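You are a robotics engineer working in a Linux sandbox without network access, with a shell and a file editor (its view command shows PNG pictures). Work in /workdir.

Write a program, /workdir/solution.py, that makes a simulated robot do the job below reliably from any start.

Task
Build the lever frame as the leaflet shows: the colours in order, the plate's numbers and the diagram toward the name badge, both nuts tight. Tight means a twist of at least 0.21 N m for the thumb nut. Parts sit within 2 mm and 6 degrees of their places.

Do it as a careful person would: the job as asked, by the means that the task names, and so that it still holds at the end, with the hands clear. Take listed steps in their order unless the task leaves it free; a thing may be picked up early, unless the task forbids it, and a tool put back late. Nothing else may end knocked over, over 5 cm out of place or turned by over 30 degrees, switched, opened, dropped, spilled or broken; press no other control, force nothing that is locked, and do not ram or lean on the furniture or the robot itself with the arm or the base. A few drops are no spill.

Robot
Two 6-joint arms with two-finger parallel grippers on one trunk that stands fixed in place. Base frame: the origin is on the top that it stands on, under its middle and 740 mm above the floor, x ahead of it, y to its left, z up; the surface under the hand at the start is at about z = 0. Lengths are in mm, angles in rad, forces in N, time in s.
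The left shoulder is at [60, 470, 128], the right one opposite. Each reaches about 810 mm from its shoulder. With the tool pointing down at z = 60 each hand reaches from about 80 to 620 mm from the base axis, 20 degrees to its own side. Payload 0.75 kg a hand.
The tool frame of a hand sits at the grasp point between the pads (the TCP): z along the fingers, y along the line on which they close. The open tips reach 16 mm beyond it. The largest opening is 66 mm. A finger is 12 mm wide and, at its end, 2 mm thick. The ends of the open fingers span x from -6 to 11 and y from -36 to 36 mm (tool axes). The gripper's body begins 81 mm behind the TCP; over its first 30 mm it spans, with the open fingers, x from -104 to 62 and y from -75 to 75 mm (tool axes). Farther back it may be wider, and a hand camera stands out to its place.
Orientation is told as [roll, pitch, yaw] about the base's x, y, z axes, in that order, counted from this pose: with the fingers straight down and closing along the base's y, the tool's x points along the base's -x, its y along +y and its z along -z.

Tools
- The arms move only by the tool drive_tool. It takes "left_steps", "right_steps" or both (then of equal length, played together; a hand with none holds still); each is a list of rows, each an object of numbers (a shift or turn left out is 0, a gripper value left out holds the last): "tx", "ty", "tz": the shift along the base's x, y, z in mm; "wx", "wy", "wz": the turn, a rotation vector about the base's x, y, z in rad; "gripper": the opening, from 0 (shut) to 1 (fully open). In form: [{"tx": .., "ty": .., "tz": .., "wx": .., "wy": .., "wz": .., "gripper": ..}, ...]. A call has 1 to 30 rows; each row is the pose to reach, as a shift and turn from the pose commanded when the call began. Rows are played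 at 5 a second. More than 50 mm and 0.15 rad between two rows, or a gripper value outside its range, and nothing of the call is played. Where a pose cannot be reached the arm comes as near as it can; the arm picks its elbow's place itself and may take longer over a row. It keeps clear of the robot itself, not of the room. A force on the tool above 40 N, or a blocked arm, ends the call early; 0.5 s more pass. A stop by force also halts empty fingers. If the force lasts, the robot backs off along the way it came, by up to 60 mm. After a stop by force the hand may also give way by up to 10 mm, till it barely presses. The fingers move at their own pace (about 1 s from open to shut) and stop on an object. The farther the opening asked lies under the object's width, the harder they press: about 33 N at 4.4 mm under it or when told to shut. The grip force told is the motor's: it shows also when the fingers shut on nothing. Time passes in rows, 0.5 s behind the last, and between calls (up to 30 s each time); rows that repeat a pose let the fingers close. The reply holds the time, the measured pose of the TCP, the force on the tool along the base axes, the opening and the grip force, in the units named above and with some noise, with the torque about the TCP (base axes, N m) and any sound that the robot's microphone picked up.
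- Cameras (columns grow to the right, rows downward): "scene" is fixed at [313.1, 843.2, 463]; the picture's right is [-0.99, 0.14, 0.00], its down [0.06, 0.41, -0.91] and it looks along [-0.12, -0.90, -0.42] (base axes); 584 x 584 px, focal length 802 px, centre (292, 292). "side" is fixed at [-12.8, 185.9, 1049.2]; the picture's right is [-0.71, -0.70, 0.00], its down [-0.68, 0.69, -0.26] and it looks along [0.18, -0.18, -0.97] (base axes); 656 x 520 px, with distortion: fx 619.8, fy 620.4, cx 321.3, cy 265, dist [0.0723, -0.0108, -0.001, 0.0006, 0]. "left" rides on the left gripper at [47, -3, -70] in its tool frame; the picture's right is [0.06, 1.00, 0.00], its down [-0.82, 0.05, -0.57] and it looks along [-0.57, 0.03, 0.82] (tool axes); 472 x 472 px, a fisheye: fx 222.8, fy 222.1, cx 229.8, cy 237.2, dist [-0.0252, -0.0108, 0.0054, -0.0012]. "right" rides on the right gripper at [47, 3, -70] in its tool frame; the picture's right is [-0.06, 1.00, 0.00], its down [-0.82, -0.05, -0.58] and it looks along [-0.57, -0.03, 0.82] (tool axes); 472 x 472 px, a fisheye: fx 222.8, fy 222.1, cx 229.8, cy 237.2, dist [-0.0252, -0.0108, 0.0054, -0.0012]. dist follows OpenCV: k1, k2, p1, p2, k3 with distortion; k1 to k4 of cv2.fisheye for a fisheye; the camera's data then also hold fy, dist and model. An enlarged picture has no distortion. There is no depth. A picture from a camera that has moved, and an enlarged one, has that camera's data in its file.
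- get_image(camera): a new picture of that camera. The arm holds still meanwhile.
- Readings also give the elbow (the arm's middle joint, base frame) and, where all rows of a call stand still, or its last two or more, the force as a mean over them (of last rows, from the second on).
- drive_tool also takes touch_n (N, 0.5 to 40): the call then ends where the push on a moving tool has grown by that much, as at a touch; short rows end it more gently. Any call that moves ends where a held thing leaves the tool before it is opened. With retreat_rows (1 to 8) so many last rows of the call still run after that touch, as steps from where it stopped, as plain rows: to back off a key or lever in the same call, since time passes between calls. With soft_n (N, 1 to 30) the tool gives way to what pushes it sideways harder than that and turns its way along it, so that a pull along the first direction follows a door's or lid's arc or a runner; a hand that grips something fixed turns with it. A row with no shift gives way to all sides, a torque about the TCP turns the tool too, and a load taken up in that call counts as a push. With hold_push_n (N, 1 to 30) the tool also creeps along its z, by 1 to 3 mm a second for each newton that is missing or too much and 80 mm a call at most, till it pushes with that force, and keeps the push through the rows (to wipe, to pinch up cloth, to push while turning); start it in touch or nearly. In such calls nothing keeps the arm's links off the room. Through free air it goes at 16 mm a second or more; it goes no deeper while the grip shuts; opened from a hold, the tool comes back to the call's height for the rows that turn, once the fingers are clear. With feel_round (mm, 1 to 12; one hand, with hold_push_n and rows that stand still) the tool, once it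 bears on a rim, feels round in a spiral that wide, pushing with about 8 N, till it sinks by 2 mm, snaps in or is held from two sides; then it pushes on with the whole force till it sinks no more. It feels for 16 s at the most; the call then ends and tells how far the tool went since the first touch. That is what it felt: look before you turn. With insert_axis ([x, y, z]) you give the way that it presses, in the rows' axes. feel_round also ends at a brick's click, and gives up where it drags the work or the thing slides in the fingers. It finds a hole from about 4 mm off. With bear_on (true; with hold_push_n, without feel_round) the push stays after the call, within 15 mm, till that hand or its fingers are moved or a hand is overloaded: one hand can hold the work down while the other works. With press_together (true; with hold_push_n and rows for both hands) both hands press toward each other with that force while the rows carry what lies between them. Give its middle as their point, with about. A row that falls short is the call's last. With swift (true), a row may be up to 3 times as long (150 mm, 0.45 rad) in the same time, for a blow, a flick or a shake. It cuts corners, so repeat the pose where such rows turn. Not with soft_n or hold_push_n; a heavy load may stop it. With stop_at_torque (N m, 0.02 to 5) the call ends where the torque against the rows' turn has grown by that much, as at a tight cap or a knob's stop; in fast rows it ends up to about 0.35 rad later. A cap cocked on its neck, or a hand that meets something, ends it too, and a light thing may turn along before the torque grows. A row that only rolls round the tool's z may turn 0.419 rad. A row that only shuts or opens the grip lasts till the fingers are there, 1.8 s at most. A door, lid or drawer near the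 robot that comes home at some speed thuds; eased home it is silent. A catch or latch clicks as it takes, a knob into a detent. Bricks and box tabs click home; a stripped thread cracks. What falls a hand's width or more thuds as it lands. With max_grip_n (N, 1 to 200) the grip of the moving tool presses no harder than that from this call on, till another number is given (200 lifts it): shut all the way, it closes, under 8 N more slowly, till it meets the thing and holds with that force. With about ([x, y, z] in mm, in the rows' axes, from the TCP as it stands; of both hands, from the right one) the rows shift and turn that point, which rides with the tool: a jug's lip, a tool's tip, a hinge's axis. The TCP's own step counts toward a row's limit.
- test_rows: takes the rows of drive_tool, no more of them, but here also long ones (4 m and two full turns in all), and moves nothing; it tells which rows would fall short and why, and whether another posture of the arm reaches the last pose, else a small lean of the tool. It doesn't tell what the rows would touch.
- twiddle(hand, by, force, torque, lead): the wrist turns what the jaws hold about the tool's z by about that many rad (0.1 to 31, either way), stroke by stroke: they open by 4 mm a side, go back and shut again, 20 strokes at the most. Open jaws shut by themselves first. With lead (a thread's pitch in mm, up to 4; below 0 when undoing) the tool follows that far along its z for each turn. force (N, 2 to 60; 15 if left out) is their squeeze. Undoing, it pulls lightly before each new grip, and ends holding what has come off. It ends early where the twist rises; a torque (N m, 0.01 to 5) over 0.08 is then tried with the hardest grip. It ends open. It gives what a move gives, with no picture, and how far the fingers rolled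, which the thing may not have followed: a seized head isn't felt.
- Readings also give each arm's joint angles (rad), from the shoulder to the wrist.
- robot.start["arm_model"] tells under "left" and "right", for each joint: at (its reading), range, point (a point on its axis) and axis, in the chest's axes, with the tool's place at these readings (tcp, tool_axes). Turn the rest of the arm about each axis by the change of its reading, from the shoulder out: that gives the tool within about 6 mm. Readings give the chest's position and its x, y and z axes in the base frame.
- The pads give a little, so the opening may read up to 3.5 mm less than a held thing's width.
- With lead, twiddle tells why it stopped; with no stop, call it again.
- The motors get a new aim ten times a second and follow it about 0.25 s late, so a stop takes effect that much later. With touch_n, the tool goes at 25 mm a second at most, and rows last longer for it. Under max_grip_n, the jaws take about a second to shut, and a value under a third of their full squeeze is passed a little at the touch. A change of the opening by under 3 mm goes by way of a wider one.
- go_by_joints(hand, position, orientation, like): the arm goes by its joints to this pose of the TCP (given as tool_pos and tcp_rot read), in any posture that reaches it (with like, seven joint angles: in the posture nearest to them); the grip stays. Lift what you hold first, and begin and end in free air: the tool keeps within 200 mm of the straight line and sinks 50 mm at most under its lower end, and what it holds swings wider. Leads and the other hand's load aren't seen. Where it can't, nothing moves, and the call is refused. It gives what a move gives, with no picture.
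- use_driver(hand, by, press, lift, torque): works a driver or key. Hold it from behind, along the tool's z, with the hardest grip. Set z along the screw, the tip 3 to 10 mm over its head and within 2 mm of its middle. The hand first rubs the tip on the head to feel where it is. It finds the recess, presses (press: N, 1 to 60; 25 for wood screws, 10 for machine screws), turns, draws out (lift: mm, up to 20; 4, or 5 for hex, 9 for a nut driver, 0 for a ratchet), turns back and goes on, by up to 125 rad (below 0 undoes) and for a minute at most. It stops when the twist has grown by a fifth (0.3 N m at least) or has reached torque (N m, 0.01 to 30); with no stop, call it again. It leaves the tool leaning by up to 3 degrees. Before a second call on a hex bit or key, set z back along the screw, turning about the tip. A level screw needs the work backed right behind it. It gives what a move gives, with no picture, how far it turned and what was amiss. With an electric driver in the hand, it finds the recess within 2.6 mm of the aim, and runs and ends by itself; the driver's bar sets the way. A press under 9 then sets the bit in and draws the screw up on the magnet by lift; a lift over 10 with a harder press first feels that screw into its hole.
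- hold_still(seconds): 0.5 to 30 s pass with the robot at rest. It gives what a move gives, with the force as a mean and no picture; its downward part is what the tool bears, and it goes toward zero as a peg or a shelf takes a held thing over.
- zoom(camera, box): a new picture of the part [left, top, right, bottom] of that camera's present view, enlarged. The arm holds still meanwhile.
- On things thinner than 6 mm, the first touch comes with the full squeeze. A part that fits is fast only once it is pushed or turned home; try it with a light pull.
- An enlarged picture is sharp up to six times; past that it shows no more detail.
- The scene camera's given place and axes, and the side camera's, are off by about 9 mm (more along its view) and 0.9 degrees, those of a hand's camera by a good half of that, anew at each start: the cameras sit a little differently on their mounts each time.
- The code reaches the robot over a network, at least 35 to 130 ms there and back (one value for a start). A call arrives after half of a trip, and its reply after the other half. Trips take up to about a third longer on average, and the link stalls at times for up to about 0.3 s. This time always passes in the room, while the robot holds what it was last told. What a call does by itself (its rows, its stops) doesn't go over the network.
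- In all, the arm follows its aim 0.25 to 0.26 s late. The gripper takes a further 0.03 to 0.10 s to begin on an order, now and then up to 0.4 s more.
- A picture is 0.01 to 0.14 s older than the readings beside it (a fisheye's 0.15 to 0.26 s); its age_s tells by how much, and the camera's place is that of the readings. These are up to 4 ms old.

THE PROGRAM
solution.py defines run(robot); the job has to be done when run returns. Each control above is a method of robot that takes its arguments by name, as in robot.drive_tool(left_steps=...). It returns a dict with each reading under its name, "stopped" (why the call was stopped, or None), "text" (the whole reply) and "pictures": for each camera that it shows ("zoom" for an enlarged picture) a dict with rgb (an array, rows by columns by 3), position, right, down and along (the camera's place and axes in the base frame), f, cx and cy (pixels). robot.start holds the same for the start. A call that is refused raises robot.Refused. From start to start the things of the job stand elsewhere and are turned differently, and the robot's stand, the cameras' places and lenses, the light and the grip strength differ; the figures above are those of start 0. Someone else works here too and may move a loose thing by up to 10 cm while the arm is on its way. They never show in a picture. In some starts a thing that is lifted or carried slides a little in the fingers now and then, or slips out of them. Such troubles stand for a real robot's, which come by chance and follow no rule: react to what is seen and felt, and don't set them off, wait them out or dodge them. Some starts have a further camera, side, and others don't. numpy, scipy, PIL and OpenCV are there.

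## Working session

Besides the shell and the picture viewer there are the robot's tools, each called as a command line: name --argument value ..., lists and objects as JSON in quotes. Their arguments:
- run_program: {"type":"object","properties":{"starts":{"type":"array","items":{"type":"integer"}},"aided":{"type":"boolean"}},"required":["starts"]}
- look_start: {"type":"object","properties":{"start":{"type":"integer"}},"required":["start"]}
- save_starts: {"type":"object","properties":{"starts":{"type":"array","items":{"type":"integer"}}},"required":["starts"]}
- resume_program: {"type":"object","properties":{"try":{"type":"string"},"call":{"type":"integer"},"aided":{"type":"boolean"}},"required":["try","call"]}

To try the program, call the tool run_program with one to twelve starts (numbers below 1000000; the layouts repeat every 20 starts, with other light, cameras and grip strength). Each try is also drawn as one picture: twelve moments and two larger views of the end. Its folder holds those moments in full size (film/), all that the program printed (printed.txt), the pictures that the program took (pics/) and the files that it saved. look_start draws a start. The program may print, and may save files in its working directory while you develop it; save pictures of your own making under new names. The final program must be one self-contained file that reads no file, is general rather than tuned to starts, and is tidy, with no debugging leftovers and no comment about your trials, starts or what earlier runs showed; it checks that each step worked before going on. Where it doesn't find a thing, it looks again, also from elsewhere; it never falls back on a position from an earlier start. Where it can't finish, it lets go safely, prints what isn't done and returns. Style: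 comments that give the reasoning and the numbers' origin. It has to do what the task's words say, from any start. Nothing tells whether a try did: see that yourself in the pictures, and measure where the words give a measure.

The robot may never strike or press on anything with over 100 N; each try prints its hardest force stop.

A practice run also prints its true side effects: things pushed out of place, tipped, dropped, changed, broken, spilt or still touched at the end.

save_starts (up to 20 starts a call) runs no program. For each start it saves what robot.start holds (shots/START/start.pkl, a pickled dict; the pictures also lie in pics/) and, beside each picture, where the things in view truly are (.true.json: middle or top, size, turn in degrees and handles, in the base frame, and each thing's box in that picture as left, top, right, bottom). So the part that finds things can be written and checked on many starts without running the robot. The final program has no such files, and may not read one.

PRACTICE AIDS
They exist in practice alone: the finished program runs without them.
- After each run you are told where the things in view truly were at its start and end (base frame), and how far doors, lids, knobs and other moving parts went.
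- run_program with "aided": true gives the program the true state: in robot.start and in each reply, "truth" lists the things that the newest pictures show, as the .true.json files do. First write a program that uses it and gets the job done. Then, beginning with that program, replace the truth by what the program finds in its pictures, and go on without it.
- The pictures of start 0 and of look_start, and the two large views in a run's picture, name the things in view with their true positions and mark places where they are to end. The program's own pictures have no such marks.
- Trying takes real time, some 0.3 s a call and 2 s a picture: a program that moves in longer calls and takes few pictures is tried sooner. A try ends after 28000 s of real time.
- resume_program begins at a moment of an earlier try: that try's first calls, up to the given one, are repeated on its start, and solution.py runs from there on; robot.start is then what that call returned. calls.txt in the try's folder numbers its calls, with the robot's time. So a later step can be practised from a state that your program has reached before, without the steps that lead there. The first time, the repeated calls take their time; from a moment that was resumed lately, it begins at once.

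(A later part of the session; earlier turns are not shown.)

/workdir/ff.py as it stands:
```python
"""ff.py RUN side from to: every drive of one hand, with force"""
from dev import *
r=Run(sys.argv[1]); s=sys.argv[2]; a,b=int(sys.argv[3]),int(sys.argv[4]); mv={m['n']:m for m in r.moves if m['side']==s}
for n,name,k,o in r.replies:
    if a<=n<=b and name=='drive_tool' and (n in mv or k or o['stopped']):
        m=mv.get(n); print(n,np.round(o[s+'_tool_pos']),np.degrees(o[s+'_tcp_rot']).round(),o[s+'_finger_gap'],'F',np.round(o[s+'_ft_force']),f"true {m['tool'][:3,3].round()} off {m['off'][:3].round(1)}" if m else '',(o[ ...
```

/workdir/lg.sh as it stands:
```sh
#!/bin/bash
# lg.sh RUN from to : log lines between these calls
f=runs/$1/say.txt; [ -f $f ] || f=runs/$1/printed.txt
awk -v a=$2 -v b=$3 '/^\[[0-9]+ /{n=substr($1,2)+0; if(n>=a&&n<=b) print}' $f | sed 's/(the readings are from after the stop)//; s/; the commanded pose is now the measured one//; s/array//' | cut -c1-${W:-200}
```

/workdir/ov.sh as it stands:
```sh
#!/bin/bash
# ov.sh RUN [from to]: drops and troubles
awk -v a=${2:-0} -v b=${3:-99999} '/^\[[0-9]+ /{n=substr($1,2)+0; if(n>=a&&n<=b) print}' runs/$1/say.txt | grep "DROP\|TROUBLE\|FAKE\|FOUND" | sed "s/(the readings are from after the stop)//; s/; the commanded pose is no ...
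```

run_program --starts '[36,37,38,39,40,41,42,44,45,46,47,48]' --aided true

```text
start 36: the program ran to its end; ended at 1331 s after 839 calls; force stops 0; side effects: none; picture: runs/035_start36/film.png
truly, at the start (base frame, mm): lever frame base middle [286.0, 68.0, 36.0], turned -85.0 degrees; yellow signal lever middle [317.0, 326.0, 67.0], turned -95.0 degrees; red signal lever middle [236.0, 389.0, 67.0], turned -95.0 degrees; blue signal lever middle [312.0, 270.0, 67.0], turned -95.0 degrees; black signal lever middle [231.0, 333.0, 67.0], turned -95.0 degrees; brown signal lever middle [321.0, 382.0, 67.0], turned -95.0 degrees; white signal lever middle [227.0, 277.0, 67.0], turned -95.0 degrees; slotted plate middle [285.0, -277.0, 21.0], turned -89.0 degrees; spacer pillar middle [202.0, -164.0, 23.0], turned -89.0 degrees; spacer pillar middle [203.0, -214.0, 23.0], turned -89.0 degrees; track diagram middle [375.0, -275.0, 60.0], turned -89.0 degrees; thumb nut middle [209.0, -319.0, 13.0], turned 91.0 degrees; thumb nut middle [210.0, -384.0, 13.0], turned 91.0 degrees; lever frame leaflet middle [493.0, 63.0, 133.0], turned -89.0 degrees; fittings board middle [290.0, -277.0, 10.0], turned -89.0 degrees; lever board middle [274.0, 330.0, 7.0], turned -95.0 degrees
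truly, at the end (base frame, mm): lever frame base middle [286.0, 68.0, 36.0], turned -85.0 degrees; yellow signal lever middle [261.0, 141.0, 79.0], turned -85.0 degrees; red signal lever middle [264.0, 111.0, 79.0], turned -85.0 degrees; blue signal lever middle [266.0, 82.0, 79.0], turned -85.0 degrees; black signal lever middle [269.0, 51.0, 79.0], turned -85.0 degrees; brown signal lever middle [271.0, 22.0, 79.0], turned -85.0 degrees; white signal lever middle [274.0, -8.0, 79.0], turned -85.0 degrees; slotted plate middle [322.0, 61.0, 35.0], turned -85.0 degrees; spacer pillar middle [257.0, 188.0, 35.0], turned -162.0 degrees; spacer pillar middle [278.0, -55.0, 35.0], turned 7.0 degrees; track diagram middle [375.0, -275.0, 60.0], turned -89.0 degrees; thumb nut middle [209.0, -319.0, 13.0], turned 91.0 degrees; thumb nut middle [210.0, -384.0, 13.0], turned 91.0 degrees; fittings board middle [290.0, -277.0, 10.0], turned -89.0 degrees; lever board middle [274.0, 330.0, 7.0], turned -95.0 degrees; lever frame leaflet middle [493.0, 63.0, 133.0], turned -89.0 degrees
FAILED the plate dropped 880 s, call 834
calls 839 time 1330.6 real 2259

start 37: the program ran to its end; ended at 874 s after 577 calls; force stops 0; side effects: none; picture: runs/035_start37/film.png
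truly, at the start (base frame, mm): lever frame base middle [275.0, 68.0, 36.0], turned -84.0 degrees; yellow signal lever middle [323.0, 330.0, 67.0], turned -90.0 degrees; red signal lever middle [237.0, 386.0, 67.0], turned -90.0 degrees; blue signal lever middle [323.0, 274.0, 67.0], turned -90.0 degrees; black signal lever middle [237.0, 330.0, 67.0], turned -90.0 degrees; brown signal lever middle [323.0, 386.0, 67.0], turned -90.0 degrees; white signal lever middle [237.0, 274.0, 67.0], turned -90.0 degrees; slotted plate middle [276.0, -288.0, 21.0], turned -90.0 degrees; spacer pillar middle [195.0, -173.0, 23.0], turned -90.0 degrees; spacer pillar middle [195.0, -223.0, 23.0], turned -90.0 degrees; track diagram middle [366.0, -287.0, 60.0], turned -90.0 degrees; thumb nut middle [199.0, -328.0, 13.0], turned 90.0 degrees; thumb nut middle [199.0, -393.0, 13.0], turned 90.0 degrees; lever frame leaflet middle [489.0, 49.0, 133.0], turned -90.0 degrees; lever board middle [280.0, 330.0, 7.0], turned -90.0 degrees; fittings board middle [280.0, -288.0, 10.0], turned -90.0 degrees
truly, at the end (base frame, mm): lever frame base middle [275.0, 68.0, 36.0], turned -84.0 degrees; yellow signal lever middle [249.0, 141.0, 79.0], turned -84.0 degrees; red signal lever middle [252.0, 111.0, 79.0], turned -84.0 degrees; blue signal lever middle [256.0, 81.0, 79.0], turned -84.0 degrees; black signal lever middle [259.0, 51.0, 79.0], turned -84.0 degrees; brown signal lever middle [261.0, 21.0, 79.0], turned -84.0 degrees; white signal lever middle [265.0, -8.0, 79.0], turned -84.0 degrees; slotted plate middle [257.0, 67.0, 55.0], turned -84.0 degrees; spacer pillar middle [245.0, 188.0, 35.0], turned -153.0 degrees; spacer pillar middle [270.0, -55.0, 35.0], turned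 17.0 degrees; track diagram middle [366.0, -287.0, 60.0], turned -90.0 degrees; thumb nut middle [199.0, -328.0, 13.0], turned 90.0 degrees; thumb nut middle [199.0, -393.0, 13.0], turned 90.0 degrees; lever board middle [280.0, 330.0, 7.0], turned -90.0 degrees; fittings board middle [280.0, -288.0, 10.0], turned -90.0 degrees; lever frame leaflet middle [490.0, 48.0, 133.0], turned -90.0 degrees
recovered the plate dropped 479 s, call 573
calls 577 time 874.1 real 1601

start 38: the program ran to its end; ended at 1288 s after 819 calls; force stops 0; side effects: none; picture: runs/035_start38/film.png
truly, at the start (base frame, mm): lever frame base middle [290.0, 57.0, 36.0], turned -98.0 degrees; yellow signal lever middle [313.0, 328.0, 67.0], turned -92.0 degrees; red signal lever middle [228.0, 386.0, 67.0], turned -92.0 degrees; blue signal lever middle [311.0, 272.0, 67.0], turned -92.0 degrees; black signal lever middle [227.0, 330.0, 67.0], turned -92.0 degrees; brown signal lever middle [314.0, 384.0, 67.0], turned -92.0 degrees; white signal lever middle [225.0, 274.0, 67.0], turned -92.0 degrees; slotted plate middle [284.0, -287.0, 21.0], turned -91.0 degrees; spacer pillar middle [206.0, -171.0, 23.0], turned -91.0 degrees; spacer pillar middle [205.0, -221.0, 23.0], turned -91.0 degrees; track diagram middle [374.0, -289.0, 60.0], turned -91.0 degrees; thumb nut middle [206.0, -326.0, 13.0], turned 89.0 degrees; thumb nut middle [204.0, -391.0, 13.0], turned 89.0 degrees; lever frame leaflet middle [505.0, 44.0, 133.0], turned -91.0 degrees; lever board middle [270.0, 329.0, 7.0], turned -92.0 degrees; fittings board middle [288.0, -287.0, 10.0], turned -91.0 degrees
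truly, at the end (base frame, mm): lever frame base middle [290.0, 57.0, 36.0], turned -98.0 degrees; yellow signal lever middle [282.0, 134.0, 79.0], turned -98.0 degrees; red signal lever middle [278.0, 104.0, 79.0], turned -98.0 degrees; blue signal lever middle [274.0, 74.0, 79.0], turned -98.0 degrees; black signal lever middle [270.0, 44.0, 79.0], turned -98.0 degrees; brown signal lever middle [266.0, 15.0, 79.0], turned -98.0 degrees; white signal lever middle [262.0, -15.0, 79.0], turned -98.0 degrees; slotted plate middle [272.0, 60.0, 55.0], turned -98.0 degrees; spacer pillar middle [289.0, 180.0, 35.0], turned -31.0 degrees; spacer pillar middle [256.0, -61.0, 35.0], turned -22.0 degrees; track diagram middle [374.0, -289.0, 60.0], turned -91.0 degrees; thumb nut middle [206.0, -326.0, 13.0], turned 89.0 degrees; thumb nut middle [204.0, -391.0, 13.0], turned 89.0 degrees; lever board middle [270.0, 330.0, 7.0], turned -92.0 degrees; fittings board middle [288.0, -287.0, 10.0], turned -91.0 degrees; lever frame leaflet middle [505.0, 44.0, 133.0], turned -91.0 degrees
recovered the plate dropped 921 s, call 815
calls 819 time 1287.5 real 2217

start 39: the program ran to its end; ended at 757 s after 479 calls; force stops 0; side effects: none; picture: runs/035_start39/film.png
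truly, at the start (base frame, mm): lever frame base middle [294.0, 43.0, 36.0], turned -98.0 degrees; yellow signal lever middle [315.0, 345.0, 67.0], turned -81.0 degrees; red signal lever middle [221.0, 387.0, 67.0], turned -81.0 degrees; blue signal lever middle [324.0, 290.0, 67.0], turned -81.0 degrees; black signal lever middle [230.0, 331.0, 67.0], turned -81.0 degrees; brown signal lever middle [306.0, 400.0, 67.0], turned -81.0 degrees; white signal lever middle [239.0, 276.0, 67.0], turned -81.0 degrees; slotted plate middle [287.0, -281.0, 21.0], turned -88.0 degrees; spacer pillar middle [204.0, -168.0, 23.0], turned -88.0 degrees; spacer pillar middle [206.0, -218.0, 23.0], turned -88.0 degrees; track diagram middle [377.0, -279.0, 60.0], turned -88.0 degrees; thumb nut middle [212.0, -323.0, 13.0], turned 92.0 degrees; thumb nut middle [213.0, -388.0, 13.0], turned 92.0 degrees; lever frame leaflet middle [493.0, 60.0, 133.0], turned -88.0 degrees; fittings board middle [292.0, -281.0, 10.0], turned -88.0 degrees; lever board middle [273.0, 338.0, 7.0], turned -81.0 degrees
truly, at the end (base frame, mm): lever frame base middle [294.0, 43.0, 36.0], turned -98.0 degrees; yellow signal lever middle [286.0, 120.0, 79.0], turned -98.0 degrees; red signal lever middle [282.0, 90.0, 79.0], turned -98.0 degrees; blue signal lever middle [278.0, 60.0, 79.0], turned -98.0 degrees; black signal lever middle [274.0, 30.0, 79.0], turned -98.0 degrees; brown signal lever middle [270.0, 1.0, 79.0], turned -98.0 degrees; white signal lever middle [266.0, -29.0, 79.0], turned -98.0 degrees; slotted plate middle [276.0, 46.0, 55.0], turned -97.0 degrees; spacer pillar middle [292.0, 166.0, 35.0], turned 105.0 degrees; spacer pillar middle [259.0, -75.0, 35.0], turned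 -26.0 degrees; track diagram middle [377.0, -279.0, 60.0], turned -88.0 degrees; thumb nut middle [212.0, -323.0, 13.0], turned 92.0 degrees; thumb nut middle [213.0, -388.0, 13.0], turned 92.0 degrees; lever board middle [273.0, 338.0, 7.0], turned -81.0 degrees; fittings board middle [292.0, -281.0, 10.0], turned -88.0 degrees; lever frame leaflet middle [493.0, 60.0, 133.0], turned -88.0 degrees
recovered the plate dropped 353 s, call 475
calls 479 time 757.2 real 1374

start 40: the program ran to its end; ended at 1619 s after 1012 calls; force stops 0; side effects: none; picture: runs/035_start40/film.png
truly, at the start (base frame, mm): lever frame base middle [268.0, 33.0, 36.0], turned -85.0 degrees; yellow signal lever middle [305.0, 340.0, 67.0], turned -68.0 degrees; red signal lever middle [204.0, 360.0, 67.0], turned -68.0 degrees; blue signal lever middle [326.0, 289.0, 67.0], turned -68.0 degrees; black signal lever middle [225.0, 308.0, 67.0], turned -68.0 degrees; brown signal lever middle [284.0, 392.0, 67.0], turned -68.0 degrees; white signal lever middle [246.0, 256.0, 67.0], turned -68.0 degrees; slotted plate middle [285.0, -285.0, 21.0], turned -90.0 degrees; spacer pillar middle [205.0, -170.0, 23.0], turned -90.0 degrees; spacer pillar middle [205.0, -220.0, 23.0], turned -90.0 degrees; track diagram middle [375.0, -285.0, 60.0], turned -90.0 degrees; thumb nut middle [208.0, -325.0, 13.0], turned 90.0 degrees; thumb nut middle [208.0, -390.0, 13.0], turned 90.0 degrees; lever frame leaflet middle [500.0, 50.0, 133.0], turned -90.0 degrees; fittings board middle [290.0, -285.0, 10.0], turned -90.0 degrees; lever board middle [265.0, 324.0, 7.0], turned -68.0 degrees
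truly, at the end (base frame, mm): lever frame base middle [268.0, 33.0, 36.0], turned -85.0 degrees; yellow signal lever middle [243.0, 106.0, 79.0], turned -85.0 degrees; red signal lever middle [246.0, 76.0, 79.0], turned -84.0 degrees; blue signal lever middle [249.0, 46.0, 79.0], turned -85.0 degrees; black signal lever middle [252.0, 16.0, 79.0], turned -84.0 degrees; brown signal lever middle [255.0, -14.0, 79.0], turned -85.0 degrees; white signal lever middle [257.0, -43.0, 79.0], turned -84.0 degrees; slotted plate middle [187.0, 37.0, 12.0], turned -85.0 degrees; spacer pillar middle [239.0, 153.0, 35.0], turned -175.0 degrees; spacer pillar middle [262.0, -90.0, 35.0], turned 15.0 degrees; track diagram middle [375.0, -285.0, 60.0], turned -90.0 degrees; thumb nut middle [208.0, -325.0, 13.0], turned 90.0 degrees; thumb nut middle [208.0, -390.0, 13.0], turned 90.0 degrees; fittings board middle [290.0, -285.0, 10.0], turned -90.0 degrees; lever frame leaflet middle [500.0, 50.0, 133.0], turned -90.0 degrees; lever board middle [265.0, 325.0, 7.0], turned -68.0 degrees
Traceback (most recent call last):
  File "solution.py", line 2391, in play
    _play(self, aims, grip, squeeze)
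    ~~~~~^^^^^^^^^^^^^^^^^^^^^^^^^^^
  File "solution.py", line 897, in play
    reply = self.robot.drive_tool(**{self.side + "_steps": rows}, **options)
  File "solution.py", line 2261, in call
    if time.time() - T0[0] > CAP[0]: raise RuntimeError('real-time cap')
                                     ^^^^^^^^^^^^^^^^^^^^^^^^^^^^^^^^^^^
RuntimeError: real-time cap
calls 1012 time 1617.5 real 2501

start 41: the program ran to its end; ended at 508 s after 343 calls; force stops 0; side effects: none; picture: runs/035_start41/film.png
truly, at the start (base frame, mm): lever frame base middle [297.0, 57.0, 36.0], turned -77.0 degrees; yellow signal lever middle [307.0, 337.0, 67.0], turned -83.0 degrees; red signal lever middle [215.0, 383.0, 67.0], turned -83.0 degrees; blue signal lever middle [313.0, 281.0, 67.0], turned -83.0 degrees; black signal lever middle [221.0, 327.0, 67.0], turned -83.0 degrees; brown signal lever middle [300.0, 393.0, 67.0], turned -83.0 degrees; white signal lever middle [228.0, 271.0, 67.0], turned -83.0 degrees; slotted plate middle [285.0, -285.0, 21.0], turned -90.0 degrees; spacer pillar middle [205.0, -170.0, 23.0], turned -90.0 degrees; spacer pillar middle [205.0, -220.0, 23.0], turned -90.0 degrees; track diagram middle [375.0, -285.0, 60.0], turned -90.0 degrees; thumb nut middle [208.0, -325.0, 13.0], turned 90.0 degrees; thumb nut middle [208.0, -390.0, 13.0], turned 90.0 degrees; lever frame leaflet middle [500.0, 51.0, 133.0], turned -90.0 degrees; fittings board middle [290.0, -285.0, 10.0], turned -90.0 degrees; lever board middle [264.0, 332.0, 7.0], turned -83.0 degrees
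truly, at the end (base frame, mm): lever frame base middle [297.0, 57.0, 36.0], turned -77.0 degrees; yellow signal lever middle [263.0, 126.0, 79.0], turned -77.0 degrees; red signal lever middle [269.0, 96.0, 79.0], turned -77.0 degrees; blue signal lever middle [276.0, 67.0, 79.0], turned -77.0 degrees; black signal lever middle [283.0, 38.0, 79.0], turned -77.0 degrees; brown signal lever middle [289.0, 9.0, 79.0], turned -77.0 degrees; white signal lever middle [296.0, -21.0, 79.0], turned -77.0 degrees; slotted plate middle [280.0, 53.0, 55.0], turned -77.0 degrees; spacer pillar middle [252.0, 172.0, 35.0], turned -117.0 degrees; spacer pillar middle [306.0, -66.0, 35.0], turned -19.0 degrees; track diagram middle [375.0, -285.0, 60.0], turned -90.0 degrees; thumb nut middle [208.0, -325.0, 13.0], turned 90.0 degrees; thumb nut middle [208.0, -390.0, 13.0], turned 90.0 degrees; lever board middle [264.0, 332.0, 7.0], turned -83.0 degrees; fittings board middle [290.0, -285.0, 10.0], turned -90.0 degrees; lever frame leaflet middle [500.0, 51.0, 133.0], turned -90.0 degrees
recovered the plate dropped 79 s, call 339
calls 343 time 507.9 real 973

start 42: the program ran to its end; ended at 1056 s after 690 calls; force stops 0; side effects: none; picture: runs/035_start42/film.png
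truly, at the start (base frame, mm): lever frame base middle [269.0, 43.0, 36.0], turned -75.0 degrees; yellow signal lever middle [323.0, 330.0, 67.0], turned -90.0 degrees; red signal lever middle [237.0, 386.0, 67.0], turned -90.0 degrees; blue signal lever middle [323.0, 274.0, 67.0], turned -90.0 degrees; black signal lever middle [237.0, 330.0, 67.0], turned -90.0 degrees; brown signal lever middle [323.0, 386.0, 67.0], turned -90.0 degrees; white signal lever middle [237.0, 274.0, 67.0], turned -90.0 degrees; slotted plate middle [285.0, -285.0, 21.0], turned -90.0 degrees; spacer pillar middle [205.0, -170.0, 23.0], turned -90.0 degrees; spacer pillar middle [205.0, -220.0, 23.0], turned -90.0 degrees; track diagram middle [375.0, -285.0, 60.0], turned -90.0 degrees; thumb nut middle [208.0, -325.0, 13.0], turned 90.0 degrees; thumb nut middle [208.0, -390.0, 13.0], turned 90.0 degrees; fittings board middle [290.0, -285.0, 10.0], turned -90.0 degrees; lever frame leaflet middle [500.0, 50.0, 133.0], turned -90.0 degrees; lever board middle [280.0, 330.0, 7.0], turned -90.0 degrees
truly, at the end (base frame, mm): lever frame base middle [269.0, 44.0, 36.0], turned -75.0 degrees; yellow signal lever middle [233.0, 112.0, 79.0], turned -75.0 degrees; red signal lever middle [240.0, 83.0, 79.0], turned -76.0 degrees; blue signal lever middle [248.0, 53.0, 79.0], turned -75.0 degrees; black signal lever middle [256.0, 24.0, 79.0], turned -76.0 degrees; brown signal lever middle [263.0, -5.0, 79.0], turned -75.0 degrees; white signal lever middle [270.0, -34.0, 79.0], turned -75.0 degrees; slotted plate middle [183.0, 30.0, 3.0], turned -76.0 degrees; spacer pillar middle [221.0, 157.0, 35.0], turned -180.0 degrees; spacer pillar middle [283.0, -79.0, 35.0], turned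 -9.0 degrees; track diagram middle [375.0, -285.0, 60.0], turned -90.0 degrees; thumb nut middle [208.0, -325.0, 13.0], turned 90.0 degrees; thumb nut middle [208.0, -390.0, 13.0], turned 90.0 degrees; lever board middle [280.0, 330.0, 7.0], turned -90.0 degrees; fittings board middle [290.0, -285.0, 10.0], turned -90.0 degrees; lever frame leaflet middle [500.0, 50.0, 133.0], turned -90.0 degrees
FAILED the plate dropped 643 s, call 685
calls 690 time 1056.2 real 1967

start 44: the program ran to its end; ended at 1170 s after 721 calls; force stops 0; side effects: none; picture: runs/035_start44/film.png
truly, at the start (base frame, mm): lever frame base middle [271.0, 31.0, 36.0], turned -86.0 degrees; yellow signal lever middle [304.0, 323.0, 67.0], turned -75.0 degrees; red signal lever middle [206.0, 355.0, 67.0], turned -75.0 degrees; blue signal lever middle [318.0, 269.0, 67.0], turned -75.0 degrees; black signal lever middle [220.0, 301.0, 67.0], turned -75.0 degrees; brown signal lever middle [289.0, 377.0, 67.0], turned -75.0 degrees; white signal lever middle [235.0, 247.0, 67.0], turned -75.0 degrees; slotted plate middle [285.0, -285.0, 21.0], turned -90.0 degrees; spacer pillar middle [205.0, -170.0, 23.0], turned -90.0 degrees; spacer pillar middle [205.0, -220.0, 23.0], turned -90.0 degrees; track diagram middle [375.0, -285.0, 60.0], turned -90.0 degrees; thumb nut middle [208.0, -325.0, 13.0], turned 90.0 degrees; thumb nut middle [208.0, -390.0, 13.0], turned 90.0 degrees; lever frame leaflet middle [500.0, 51.0, 133.0], turned -90.0 degrees; lever board middle [262.0, 312.0, 7.0], turned -75.0 degrees; fittings board middle [290.0, -285.0, 10.0], turned -90.0 degrees
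truly, at the end (base frame, mm): lever frame base middle [271.0, 31.0, 36.0], turned -86.0 degrees; yellow signal lever middle [247.0, 104.0, 79.0], turned -86.0 degrees; red signal lever middle [249.0, 74.0, 79.0], turned -86.0 degrees; blue signal lever middle [251.0, 44.0, 79.0], turned -86.0 degrees; black signal lever middle [254.0, 14.0, 79.0], turned -86.0 degrees; brown signal lever middle [256.0, -16.0, 79.0], turned -86.0 degrees; white signal lever middle [258.0, -46.0, 79.0], turned -86.0 degrees; slotted plate middle [253.0, 29.0, 55.0], turned -86.0 degrees; spacer pillar middle [244.0, 151.0, 35.0], turned 146.0 degrees; spacer pillar middle [261.0, -93.0, 35.0], turned 4.0 degrees; track diagram middle [383.0, -291.0, 60.0], turned -92.0 degrees; thumb nut middle [214.0, -326.0, 13.0], turned 88.0 degrees; thumb nut middle [212.0, -391.0, 13.0], turned 88.0 degrees; fittings board middle [297.0, -289.0, 10.0], turned -92.0 degrees; lever board middle [262.0, 312.0, 7.0], turned -75.0 degrees; lever frame leaflet middle [507.0, 49.0, 133.0], turned -88.0 degrees
recovered the plate dropped 761 s, call 716
calls 721 time 1170.4 real 2039

start 45: the program ran to its end; ended at 1622 s after 1006 calls; force stops 0; side effects: none; picture: runs/035_start45/film.png
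truly, at the start (base frame, mm): lever frame base middle [293.0, 49.0, 36.0], turned -97.0 degrees; yellow signal lever middle [307.0, 328.0, 67.0], turned -84.0 degrees; red signal lever middle [216.0, 375.0, 67.0], turned -84.0 degrees; blue signal lever middle [313.0, 272.0, 67.0], turned -84.0 degrees; black signal lever middle [221.0, 320.0, 67.0], turned -84.0 degrees; brown signal lever middle [302.0, 384.0, 67.0], turned -84.0 degrees; white signal lever middle [227.0, 264.0, 67.0], turned -84.0 degrees; slotted plate middle [287.0, -285.0, 21.0], turned -89.0 degrees; spacer pillar middle [205.0, -172.0, 23.0], turned -89.0 degrees; spacer pillar middle [206.0, -222.0, 23.0], turned -89.0 degrees; track diagram middle [377.0, -284.0, 60.0], turned -89.0 degrees; thumb nut middle [211.0, -327.0, 13.0], turned 91.0 degrees; thumb nut middle [212.0, -392.0, 13.0], turned 91.0 degrees; lever frame leaflet middle [496.0, 54.0, 133.0], turned -89.0 degrees; fittings board middle [292.0, -285.0, 10.0], turned -89.0 degrees; lever board middle [264.0, 324.0, 7.0], turned -84.0 degrees
truly, at the end (base frame, mm): lever frame base middle [293.0, 49.0, 36.0], turned -97.0 degrees; yellow signal lever middle [284.0, 125.0, 79.0], turned -97.0 degrees; red signal lever middle [280.0, 95.0, 79.0], turned -97.0 degrees; blue signal lever middle [276.0, 66.0, 79.0], turned -97.0 degrees; black signal lever middle [273.0, 36.0, 79.0], turned -97.0 degrees; brown signal lever middle [269.0, 6.0, 79.0], turned -97.0 degrees; white signal lever middle [266.0, -24.0, 79.0], turned -97.0 degrees; slotted plate middle [217.0, 34.0, 14.0], turned -97.0 degrees; spacer pillar middle [289.0, 172.0, 35.0], turned -83.0 degrees; spacer pillar middle [260.0, -70.0, 35.0], turned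 -31.0 degrees; track diagram middle [377.0, -284.0, 60.0], turned -89.0 degrees; thumb nut middle [211.0, -327.0, 13.0], turned 91.0 degrees; thumb nut middle [212.0, -392.0, 13.0], turned 91.0 degrees; fittings board middle [292.0, -285.0, 10.0], turned -89.0 degrees; lever frame leaflet middle [496.0, 54.0, 133.0], turned -89.0 degrees; lever board middle [264.0, 324.0, 7.0], turned -84.0 degrees
Traceback (most recent call last):
  File "solution.py", line 2289, in look
    v = _look(self, points)
  File "solution.py", line 992, in look
    picture = self.robot.zoom(camera=self.side, box=box)["pictures"]["zoom"]
              ~~~~~~~~~~~~~~~^^^^^^^^^^^^^^^^^^^^^^^^^^^
  File "solution.py", line 2261, in call
    if time.time() - T0[0] > CAP[0]: raise RuntimeError('real-time cap')
                                     ^^^^^^^^^^^^^^^^^^^^^^^^^^^^^^^^^^^
RuntimeError: real-time cap
calls 1006 time 1621.6 real 2500

start 46: the program ran to its end; ended at 1116 s after 771 calls; force stops 0; side effects: none; picture: runs/035_start46/film.png
truly, at the start (base frame, mm): lever frame base middle [261.0, 29.0, 36.0], turned -91.0 degrees; yellow signal lever middle [310.0, 324.0, 67.0], turned -88.0 degrees; red signal lever middle [222.0, 377.0, 67.0], turned -88.0 degrees; blue signal lever middle [312.0, 268.0, 67.0], turned -88.0 degrees; black signal lever middle [224.0, 321.0, 67.0], turned -88.0 degrees; brown signal lever middle [308.0, 380.0, 67.0], turned -88.0 degrees; white signal lever middle [226.0, 265.0, 67.0], turned -88.0 degrees; slotted plate middle [285.0, -285.0, 21.0], turned -90.0 degrees; spacer pillar middle [205.0, -170.0, 23.0], turned -90.0 degrees; spacer pillar middle [205.0, -220.0, 23.0], turned -90.0 degrees; track diagram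 middle [375.0, -285.0, 60.0], turned -90.0 degrees; thumb nut middle [208.0, -325.0, 13.0], turned 90.0 degrees; thumb nut middle [208.0, -390.0, 13.0], turned 90.0 degrees; lever frame leaflet middle [500.0, 50.0, 133.0], turned -90.0 degrees; fittings board middle [290.0, -285.0, 10.0], turned -90.0 degrees; lever board middle [267.0, 322.0, 7.0], turned -88.0 degrees
truly, at the end (base frame, mm): lever frame base middle [261.0, 29.0, 36.0], turned -91.0 degrees; yellow signal lever middle [245.0, 105.0, 79.0], turned -91.0 degrees; red signal lever middle [244.0, 75.0, 79.0], turned -91.0 degrees; blue signal lever middle [243.0, 45.0, 79.0], turned -91.0 degrees; black signal lever middle [243.0, 14.0, 79.0], turned -91.0 degrees; brown signal lever middle [243.0, -15.0, 79.0], turned -91.0 degrees; white signal lever middle [242.0, -46.0, 79.0], turned -91.0 degrees; slotted plate middle [174.0, 29.0, 3.0], turned -91.0 degrees; spacer pillar middle [245.0, 152.0, 35.0], turned 122.0 degrees; spacer pillar middle [241.0, -92.0, 35.0], turned -16.0 degrees; track diagram middle [375.0, -285.0, 60.0], turned -90.0 degrees; thumb nut middle [208.0, -325.0, 13.0], turned 90.0 degrees; thumb nut middle [208.0, -390.0, 13.0], turned 90.0 degrees; lever board middle [266.0, 322.0, 7.0], turned -88.0 degrees; fittings board middle [290.0, -285.0, 10.0], turned -90.0 degrees; lever frame leaflet middle [500.0, 50.0, 133.0], turned -90.0 degrees
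FAILED the plate dropped 654 s, call 766
calls 771 time 1116.2 real 2053

start 47: the program ran to its end; ended at 1008 s after 707 calls; force stops 0; side effects: none; picture: runs/035_start47/film.png
truly, at the start (base frame, mm): lever frame base middle [285.0, 51.0, 36.0], turned -76.0 degrees; yellow signal lever middle [323.0, 330.0, 67.0], turned -90.0 degrees; red signal lever middle [237.0, 386.0, 67.0], turned -90.0 degrees; blue signal lever middle [323.0, 274.0, 67.0], turned -90.0 degrees; black signal lever middle [237.0, 330.0, 67.0], turned -90.0 degrees; brown signal lever middle [323.0, 386.0, 67.0], turned -90.0 degrees; white signal lever middle [237.0, 274.0, 67.0], turned -90.0 degrees; slotted plate middle [288.0, -291.0, 21.0], turned -89.0 degrees; spacer pillar middle [206.0, -177.0, 23.0], turned -89.0 degrees; spacer pillar middle [207.0, -227.0, 23.0], turned -89.0 degrees; track diagram middle [378.0, -290.0, 60.0], turned -89.0 degrees; thumb nut middle [211.0, -332.0, 13.0], turned 91.0 degrees; thumb nut middle [212.0, -397.0, 13.0], turned 91.0 degrees; lever frame leaflet middle [498.0, 47.0, 133.0], turned -89.0 degrees; fittings board middle [293.0, -291.0, 10.0], turned -89.0 degrees; lever board middle [280.0, 330.0, 7.0], turned -90.0 degrees
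truly, at the end (base frame, mm): lever frame base middle [285.0, 51.0, 36.0], turned -76.0 degrees; yellow signal lever middle [249.0, 119.0, 79.0], turned -76.0 degrees; red signal lever middle [257.0, 90.0, 79.0], turned -75.0 degrees; blue signal lever middle [264.0, 60.0, 79.0], turned -76.0 degrees; black signal lever middle [271.0, 32.0, 79.0], turned -76.0 degrees; brown signal lever middle [279.0, 2.0, 79.0], turned -76.0 degrees; white signal lever middle [286.0, -27.0, 79.0], turned -76.0 degrees; slotted plate middle [111.0, 91.0, 3.0], turned 101.0 degrees; spacer pillar middle [237.0, 164.0, 35.0], turned -140.0 degrees; spacer pillar middle [298.0, -72.0, 35.0], turned 2.0 degrees; track diagram middle [378.0, -290.0, 60.0], turned -89.0 degrees; thumb nut middle [211.0, -332.0, 13.0], turned 91.0 degrees; thumb nut middle [212.0, -397.0, 13.0], turned 91.0 degrees; lever board middle [280.0, 330.0, 7.0], turned -90.0 degrees; fittings board middle [293.0, -291.0, 10.0], turned -89.0 degrees; lever frame leaflet middle [498.0, 47.0, 133.0], turned -89.0 degrees
FAILED the plate dropped 647 s, call 702
calls 707 time 1008.4 real 1850

start 48: the program ran to its end; ended at 649 s after 461 calls; force stops 0; side effects: none; picture: runs/035_start48/film.png
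truly, at the start (base frame, mm): lever frame base middle [288.0, 46.0, 36.0], turned -99.0 degrees; yellow signal lever middle [308.0, 335.0, 67.0], turned -88.0 degrees; red signal lever middle [220.0, 388.0, 67.0], turned -88.0 degrees; blue signal lever middle [309.0, 279.0, 67.0], turned -88.0 degrees; black signal lever middle [222.0, 332.0, 67.0], turned -88.0 degrees; brown signal lever middle [306.0, 391.0, 67.0], turned -88.0 degrees; white signal lever middle [223.0, 276.0, 67.0], turned -88.0 degrees; slotted plate middle [283.0, -278.0, 21.0], turned -91.0 degrees; spacer pillar middle [205.0, -161.0, 23.0], turned -91.0 degrees; spacer pillar middle [204.0, -211.0, 23.0], turned -91.0 degrees; track diagram middle [373.0, -281.0, 60.0], turned -91.0 degrees; thumb nut middle [205.0, -316.0, 13.0], turned 89.0 degrees; thumb nut middle [203.0, -382.0, 13.0], turned 89.0 degrees; lever frame leaflet middle [506.0, 52.0, 133.0], turned -91.0 degrees; fittings board middle [287.0, -278.0, 10.0], turned -91.0 degrees; lever board middle [265.0, 333.0, 7.0], turned -88.0 degrees
truly, at the end (base frame, mm): lever frame base middle [288.0, 46.0, 36.0], turned -99.0 degrees; yellow signal lever middle [283.0, 123.0, 79.0], turned -99.0 degrees; red signal lever middle [278.0, 94.0, 79.0], turned -99.0 degrees; blue signal lever middle [273.0, 64.0, 79.0], turned -99.0 degrees; black signal lever middle [268.0, 35.0, 79.0], turned -99.0 degrees; brown signal lever middle [264.0, 5.0, 79.0], turned -99.0 degrees; white signal lever middle [259.0, -25.0, 79.0], turned -99.0 degrees; slotted plate middle [270.0, 49.0, 55.0], turned -99.0 degrees; spacer pillar middle [290.0, 169.0, 35.0], turned 16.0 degrees; spacer pillar middle [251.0, -71.0, 35.0], turned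 -25.0 degrees; track diagram middle [367.0, -273.0, 60.0], turned -90.0 degrees; thumb nut middle [200.0, -314.0, 13.0], turned 90.0 degrees; thumb nut middle [201.0, -379.0, 13.0], turned 90.0 degrees; lever board middle [265.0, 334.0, 7.0], turned -88.0 degrees; fittings board middle [282.0, -274.0, 10.0], turned -90.0 degrees; lever frame leaflet middle [507.0, 51.0, 133.0], turned -91.0 degrees
recovered the plate dropped 278 s, call 457
calls 461 time 649.3 real 1198
```

```bash
cd /workdir; for s in 36 40 42 45 46 47; do echo == $s; W=150 ./ov.sh 035_start$s 250 | grep "plate\|lever" | uniq -f4 | head -16; done
```

```text
== 36
[308 462s] DROP plate [218. 62. 182. 3. 4. -87.]
[332 500s] FOUND plate [207.6 66.4 12.1 20.1 -17.9 -85.3]
[360 546s] FOUND plate [207.6 66.3 11.9 20.1 -18. -85.3]
[381 586s] FOUND plate [207. 67.2 11.9 20.6 -18.4 -85. ]
[404 628s] FOUND plate [207. 67.2 11.9 20.3 -18.2 -85. ]
[426 672s] FOUND plate [206.8 67. 11.7 20. -17.9 -85. ]
[445 711s] FOUND plate [207. 67.1 11.8 20.3 -18.1 -85. ]
[466 751s] FOUND plate [207. 67.1 11.8 20.8 -18.5 -84.9]
[493 796s] FOUND plate [206.7 67.1 11.7 20.3 -18.2 -84.9]
[514 833s] FOUND plate [206.3 67.3 11.4 19.4 -17.4 -84.9]
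[525 853s] TROUBLE the right hand gets no good hold of the plate (thought, ([206, 67, 11, 19, -17, -85.]), true, [([208, 69, 13], -86, 23)]
[547 884s] FOUND plate [206. 67.3 11.4 20. -18. -84.8]
[576 926s] FOUND plate [205.9 67.4 11.4 20.2 -18.2 -84.7]
[604 972s] FOUND plate [202.2 67.5 9.9 19.2 -17.5 -83.7]
[632 1020s] FOUND plate [202.1 67.7 10. 19.3 -17.6 -83.7]
[653 1058s] FOUND plate [196.6 67.6 0.2 -1.5 1.7 -84.7]
== 40
[307 436s] DROP plate [204. 33. 173. 5. -3. -82.]
[331 474s] FOUND plate [195.5 37.2 12.1 21. -18.5 -85.5]
[362 521s] FOUND plate [195.6 37.3 12.3 21.2 -18.7 -85.4]
[385 562s] FOUND plate [195.5 37.3 12.2 21.1 -18.5 -85.5]
[407 603s] FOUND plate [195.4 37.2 12.2 20.8 -18.3 -85.5]
[429 644s] FOUND plate [194.7 37.6 11.8 21.1 -18.7 -85.1]
[451 686s] FOUND plate [193.7 37.9 11.2 20.9 -18.6 -84.6]
[476 728s] FOUND plate [193.6 38.1 11.3 20.6 -18.3 -84.7]
[499 771s] FOUND plate [193.5 37.9 11.4 21.2 -18.9 -84.5]
[522 812s] FOUND plate [193.5 37.9 11.2 21. -18.6 -84.6]
[535 833s] TROUBLE the right hand gets no good hold of the plate (thought, ([193, 38, 11, 20, -18, -85.]), true, [([190, 36, 13], -86, 23)]
[557 864s] FOUND plate [193.6 37.9 11.3 21.1 -18.8 -84.6]
[588 906s] FOUND plate [193.5 37.9 11.3 21. -18.7 -84.5]
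[611 945s] FOUND plate [193.5 37.9 11.4 21. -18.7 -84.5]
[632 983s] FOUND plate [193.5 37.9 11.2 20.5 -18.3 -84.7]
[656 1024s] FOUND plate [193.5 37.9 11.3 20.8 -18.6 -84.6]
== 42
[278 426s] DROP plate [204. 31. 174. 5. -4. -71.]
[302 466s] FOUND plate [195.8 30.9 10.5 21.9 -16.4 -75. ]
[331 511s] FOUND plate [194.6 31.7 10.4 21.9 -16.6 -74.8]
[352 551s] FOUND plate [194.6 31.7 10.3 22.3 -16.8 -74.7]
[375 594s] FOUND plate [194.6 31.7 10.2 21.9 -16.5 -74.8]
[396 633s] FOUND plate [194.4 31.6 10.4 22.1 -16.7 -74.8]
[422 679s] FOUND plate [194.5 31.6 10.4 21.8 -16.5 -74.8]
[447 723s] FOUND plate [193.5 32.1 10.2 22. -16.7 -74.6]
[475 771s] FOUND plate [193.6 32.1 10.1 21.5 -16.5 -74.6]
[496 810s] FOUND plate [190.9 33.3 9.7 21. -16. -74.7]
[503 826s] TROUBLE the right hand gets no good hold of the plate (thought, ([190, 33, 10, 20, -15, -75.]), true, [([186, 33, 12], -76, 21)]
[526 858s] FOUND plate [190. 33.6 9.5 20.9 -16. -74.7]
[535 866s] TROUBLE the plate lies where no hand can get at it (thought, ([190, 34, 10, 21, -16, -75.]), true, [([186, 33, 12], -76, 21)]
[556 891s] FOUND plate [190. 33.9 9.8 20.8 -15.9 -74.7]
[565 899s] TROUBLE the plate lies where no hand can get at it (thought, ([190, 34, 10, 21, -16, -75.]), true, [([186, 33, 12], -76, 21)]
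[586 928s] FOUND plate [190. 33.6 9.6 20.7 -15.9 -74.7]
== 45
[267 377s] DROP plate [228. 63. 163. 2. -0. -97.]
[288 411s] FOUND plate [227.7 29. 15.3 27.9 -31.6 -93.3]
[316 457s] FOUND plate [227.3 29.6 15.1 27.7 -31.3 -93.4]
[336 496s] FOUND plate [225. 30.6 13.2 23.3 -26.4 -94.5]
[356 537s] FOUND plate [225. 30.5 13.2 23.3 -26.4 -94.5]
[379 580s] FOUND plate [224.3 31.3 12.7 22.7 -25.7 -94.6]
[403 622s] FOUND plate [224.3 31.2 12.9 22.8 -25.8 -94.6]
[426 664s] FOUND plate [224.3 31.1 13.1 22.7 -25.8 -94.6]
[449 707s] FOUND plate [224.2 31.2 12.6 22.6 -25.6 -94.7]
[473 751s] FOUND plate [224.2 31.1 12.8 22.6 -25.6 -94.6]
[482 769s] TROUBLE the right hand gets no good hold of the plate (thought, ([224, 32, 13, 23, -26, -94.]), true, [([220, 31, 15], -97, 31)]
[505 801s] FOUND plate [224.5 31. 12.6 22.6 -25.6 -94.6]
[536 842s] FOUND plate [224.1 31.1 13. 22.9 -25.8 -94.6]
[559 881s] FOUND plate [224.2 31.3 12.7 22.7 -25.7 -94.6]
[586 924s] FOUND plate [224.3 31.1 12.9 22.7 -25.7 -94.6]
[612 967s] FOUND plate [224.3 31.3 12.6 22.8 -25.7 -94.6]
== 46
[338 476s] DROP plate [193. 35. 165. 1. 0. -92.]
[363 511s] FOUND plate [194.1 26.7 10.8 19. -18.6 -92.8]
[395 558s] FOUND plate [192.5 26.6 10. 19. -18.9 -92.1]
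[419 601s] FOUND plate [192.4 26.5 10. 19. -18.8 -92.1]
[447 648s] FOUND plate [192.3 26.5 10. 18.7 -18.6 -92.1]
[470 690s] FOUND plate [192.5 26.5 10.1 19.5 -19.2 -92. ]
[492 731s] FOUND plate [192.6 26.4 10.2 19. -18.8 -92.1]
[514 769s] FOUND plate [192.6 26.4 10.1 19.4 -19.3 -92. ]
[538 809s] FOUND plate [192.6 26.5 10.1 19.3 -19.1 -92. ]
[562 848s] FOUND plate [192.4 26.6 10.3 19.2 -19. -92.1]
[570 865s] TROUBLE the right hand gets no good hold of the plate (thought, ([193, 28, 10, 19, -18, -92.]), true, [([181, 29, 12], -91, 23)]
[593 893s] FOUND plate [189.5 27.2 8.9 18.2 -18.4 -90.8]
[625 938s] FOUND plate [184. 26.8 7.9 16.9 -16.8 -89.9]
[647 976s] FOUND plate [182.7 26.7 7.6 17. -17. -89.4]
[669 1013s] FOUND plate [182.7 26.8 8. 16.8 -16.7 -89.4]
[690 1051s] FOUND plate [181.2 26.7 -1.1 0. 0. -91.6]
== 47
[281 403s] FOUND plate [ 288.2 -290.5 17.8 0.  0. -89.4]
[302 428s] DROP plate [262. 44. 167. 1. -3. -74.]
[324 464s] FOUND plate [208.3 34.1 16.1 98.1 133.9 22.8]
[355 510s] FOUND plate [208.3 34.2 16.2 98.2 133.7 23.1]
[374 547s] FOUND plate [ 208.1 34.4 15.9 -131.8 96.8 -17.9]
[406 600s] FOUND plate [207.9 34.3 15.9 98.2 133.8 22.8]
[433 650s] FOUND plate [ 208. 34.1 16.1 -131.7 96.6 -17.9]
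[455 690s] FOUND plate [ 208. 34.2 15.8 -131.9 96.7 -17.9]
[478 729s] FOUND plate [198.1 33.2 5. 106.6 143. 4.1]
[517 790s] FOUND plate [169.8 122.7 5.1 105.1 145.6 1.6]
[546 829s] FOUND plate [123.3 124.2 6.9 97.2 149.1 1.5]
[585 888s] FOUND plate [151. 92.6 -0.1 1.2 0.6 89.7]
[607 930s] FOUND plate [112.2 92.3 -0.5 0. 0. 100.9]
[608 932s] TROUBLE the plate lies where no hand can get at it (thought, ([112, 92, -0, 0, 0, 101.]), true, [([111, 91, 3], 101, 0)]
[625 945s] FOUND plate [112.5 93.3 2.4 0. 0. -79.4]
[634 952s] TROUBLE the plate lies where no hand can get at it (thought, ([113, 93, 2, 0, 0, -79.]), true, [([111, 91, 3], 101, 0)]
```

```bash
cd /workdir && W=150 ./lg.sh 035_start40 362 386 | grep -v "examine\|spot\|way"; python3 ff.py 035_start40 left 362 375; python3 ff.py 035_start36 left 360 372; python3 ff.py 035_start46 left 395 408;python3 ff.py 035_start46 right 395 408
```

```text
[362 521s] FOUND plate [195.6 37.3 12.3 21.2 -18.7 -85.4]
[364 527s] check plate 0.87 [-0.1 -0.6 -0.2 -1.2 0.2 -0. ]
[385 562s] FOUND plate [195.5 37.3 12.2 21.1 -18.5 -85.5]
363 [186. 121.  59.] [ -0. -15.   8.] 0.0 F [-1. -1.  1.] true [188. 116.  63.] off [-1.6  4.1  1. ] 
365 [187. 120.  37.] [  0. -15.   8.] 0.0 F [-0.  0.  1.] true [188. 115.  41.] off [-0.9  3.2 -0.8] 
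366 [187. 120.  35.] [  0. -15.   8.] 0.0 F [-0.  1.  1.] true [188. 116.  38.] off [-0.7  3.4 -3. ] 
367 [188. 118.  37.] [  0. -15.   8.] 0.0 F [-1.  2.  1.] true [189. 113.  40.] off [ 0.1  1.3 -0.5] 
368 [188. 118.  37.] [  0. -15.   8.] 0.0 F [-0.  3. -0.] true [189. 113.  40.] off [ 0.1  0.9 -0.7] 
369 [133. 116.  29.] [ -0. -15.   8.] 0.0 F [ 1. -4. -1.] true [133. 111.  33.] off [-0.5 -1.   1.3] 
370 [131. 114.  70.] [ -1. -15.   8.] 0.0 F [ 0.  0. -2.] true [132. 110.  74.] off [-1.  -1.2  1.3] 
371 [221.  38. 204.] [-0.  2.  4.] 65.7 F [-2.  6. -2.] true [223.  36. 205.] off [ 2.8 -1.6  0.4] 
361 [202.  82.  62.] [ -1. -19.   2.] 0.0 F [-1. -1.  1.] true [199.  85.  61.] off [-5.   4.4  0.7] 
363 [207.  77.  44.] [ -1. -19.   3.] 0.0 F [-1.  0.  1.] true [204.  82.  43.] off [0.2 0.  2.8] 
364 [206.  78.  41.] [ -1. -19.   3.] 0.0 F [-0.  1.  1.] true [204.  82.  40.] off [-0.1  0.5 -0.1] 
365 [152.  80.  32.] [ -1. -19.   3.] 0.0 F [ 1. -3. -1.] true [151.  84.  31.] off [1.4 2.9 1. ] 
366 [154.  81.  73.] [ -2. -19.   4.] 0.0 F [-1. -0. -2.] true [152.  85.  72.] off [1.  0.9 1.1] 
367 [241.  64. 202.] [ 1. -3.  2.] 65.7 F [-1.  4. -1.] true [237.  65. 203.] off [ 4.2 -1.5 -1.8] 
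396 [196. 121.  57.] [  4. -17.  -4.] 0.0 F [-0. -1.  1.] true [191. 105.  60.] off [-4.   3.8  0.6] 
398 [201. 122.  38.] [  5. -17.  -4.] 0.0 F [ 0. -0.  1.] true [195. 106.  41.] off [0.5 3.3 0.7] 
399 [200. 122.  34.] [  5. -18.  -4.] 0.0 F [-2.  2. -0.] true [195. 107.  37.] off [-0.   3.5 -3. ] 
400 [200. 118.  36.] [  5. -18.  -4.] 0.0 F [-0.  2.  1.] true [194. 102.  38.] off [-0.9 -0.7 -0.9] 
401 [200. 118.  37.] [  4. -18.  -4.] 0.0 F [ 0. -4. -2.] true [194. 102.  39.] off [-0.6 -0.8 -0.4] 
402 [200. 119.  37.] [  4. -18.  -4.] 0.0 F [-1. -3. -2.] true [194. 103.  40.] off [-0.9  0.1  0.8] 
403 [148. 118.  27.] [  4. -18.  -4.] 0.0 F [ 1. -2. -0.] true [140. 103.  29.] off [ 0.1  0.2 -0.8] 
404 [147. 120.  65.] [  5. -18.  -4.] 0.0 F [ 0.  0. -2.] true [140. 105.  67.] off [-0.3  2.1 -2.1] 
405 [222.  40. 204.] [ 4. -0.  1.] 65.8 F [-2.  5. -2.] true [220.  25. 208.] off [ 1.6 -3.2  2.8] 
396 [ 287. -306.  226.] [-0. -0. -1.] 56.3 F [ 1.  1. -1.]  
405 [ 287. -306.  226.] [-0. -0. -1.] 56.3 F [ 0. -0.  0.]  
```

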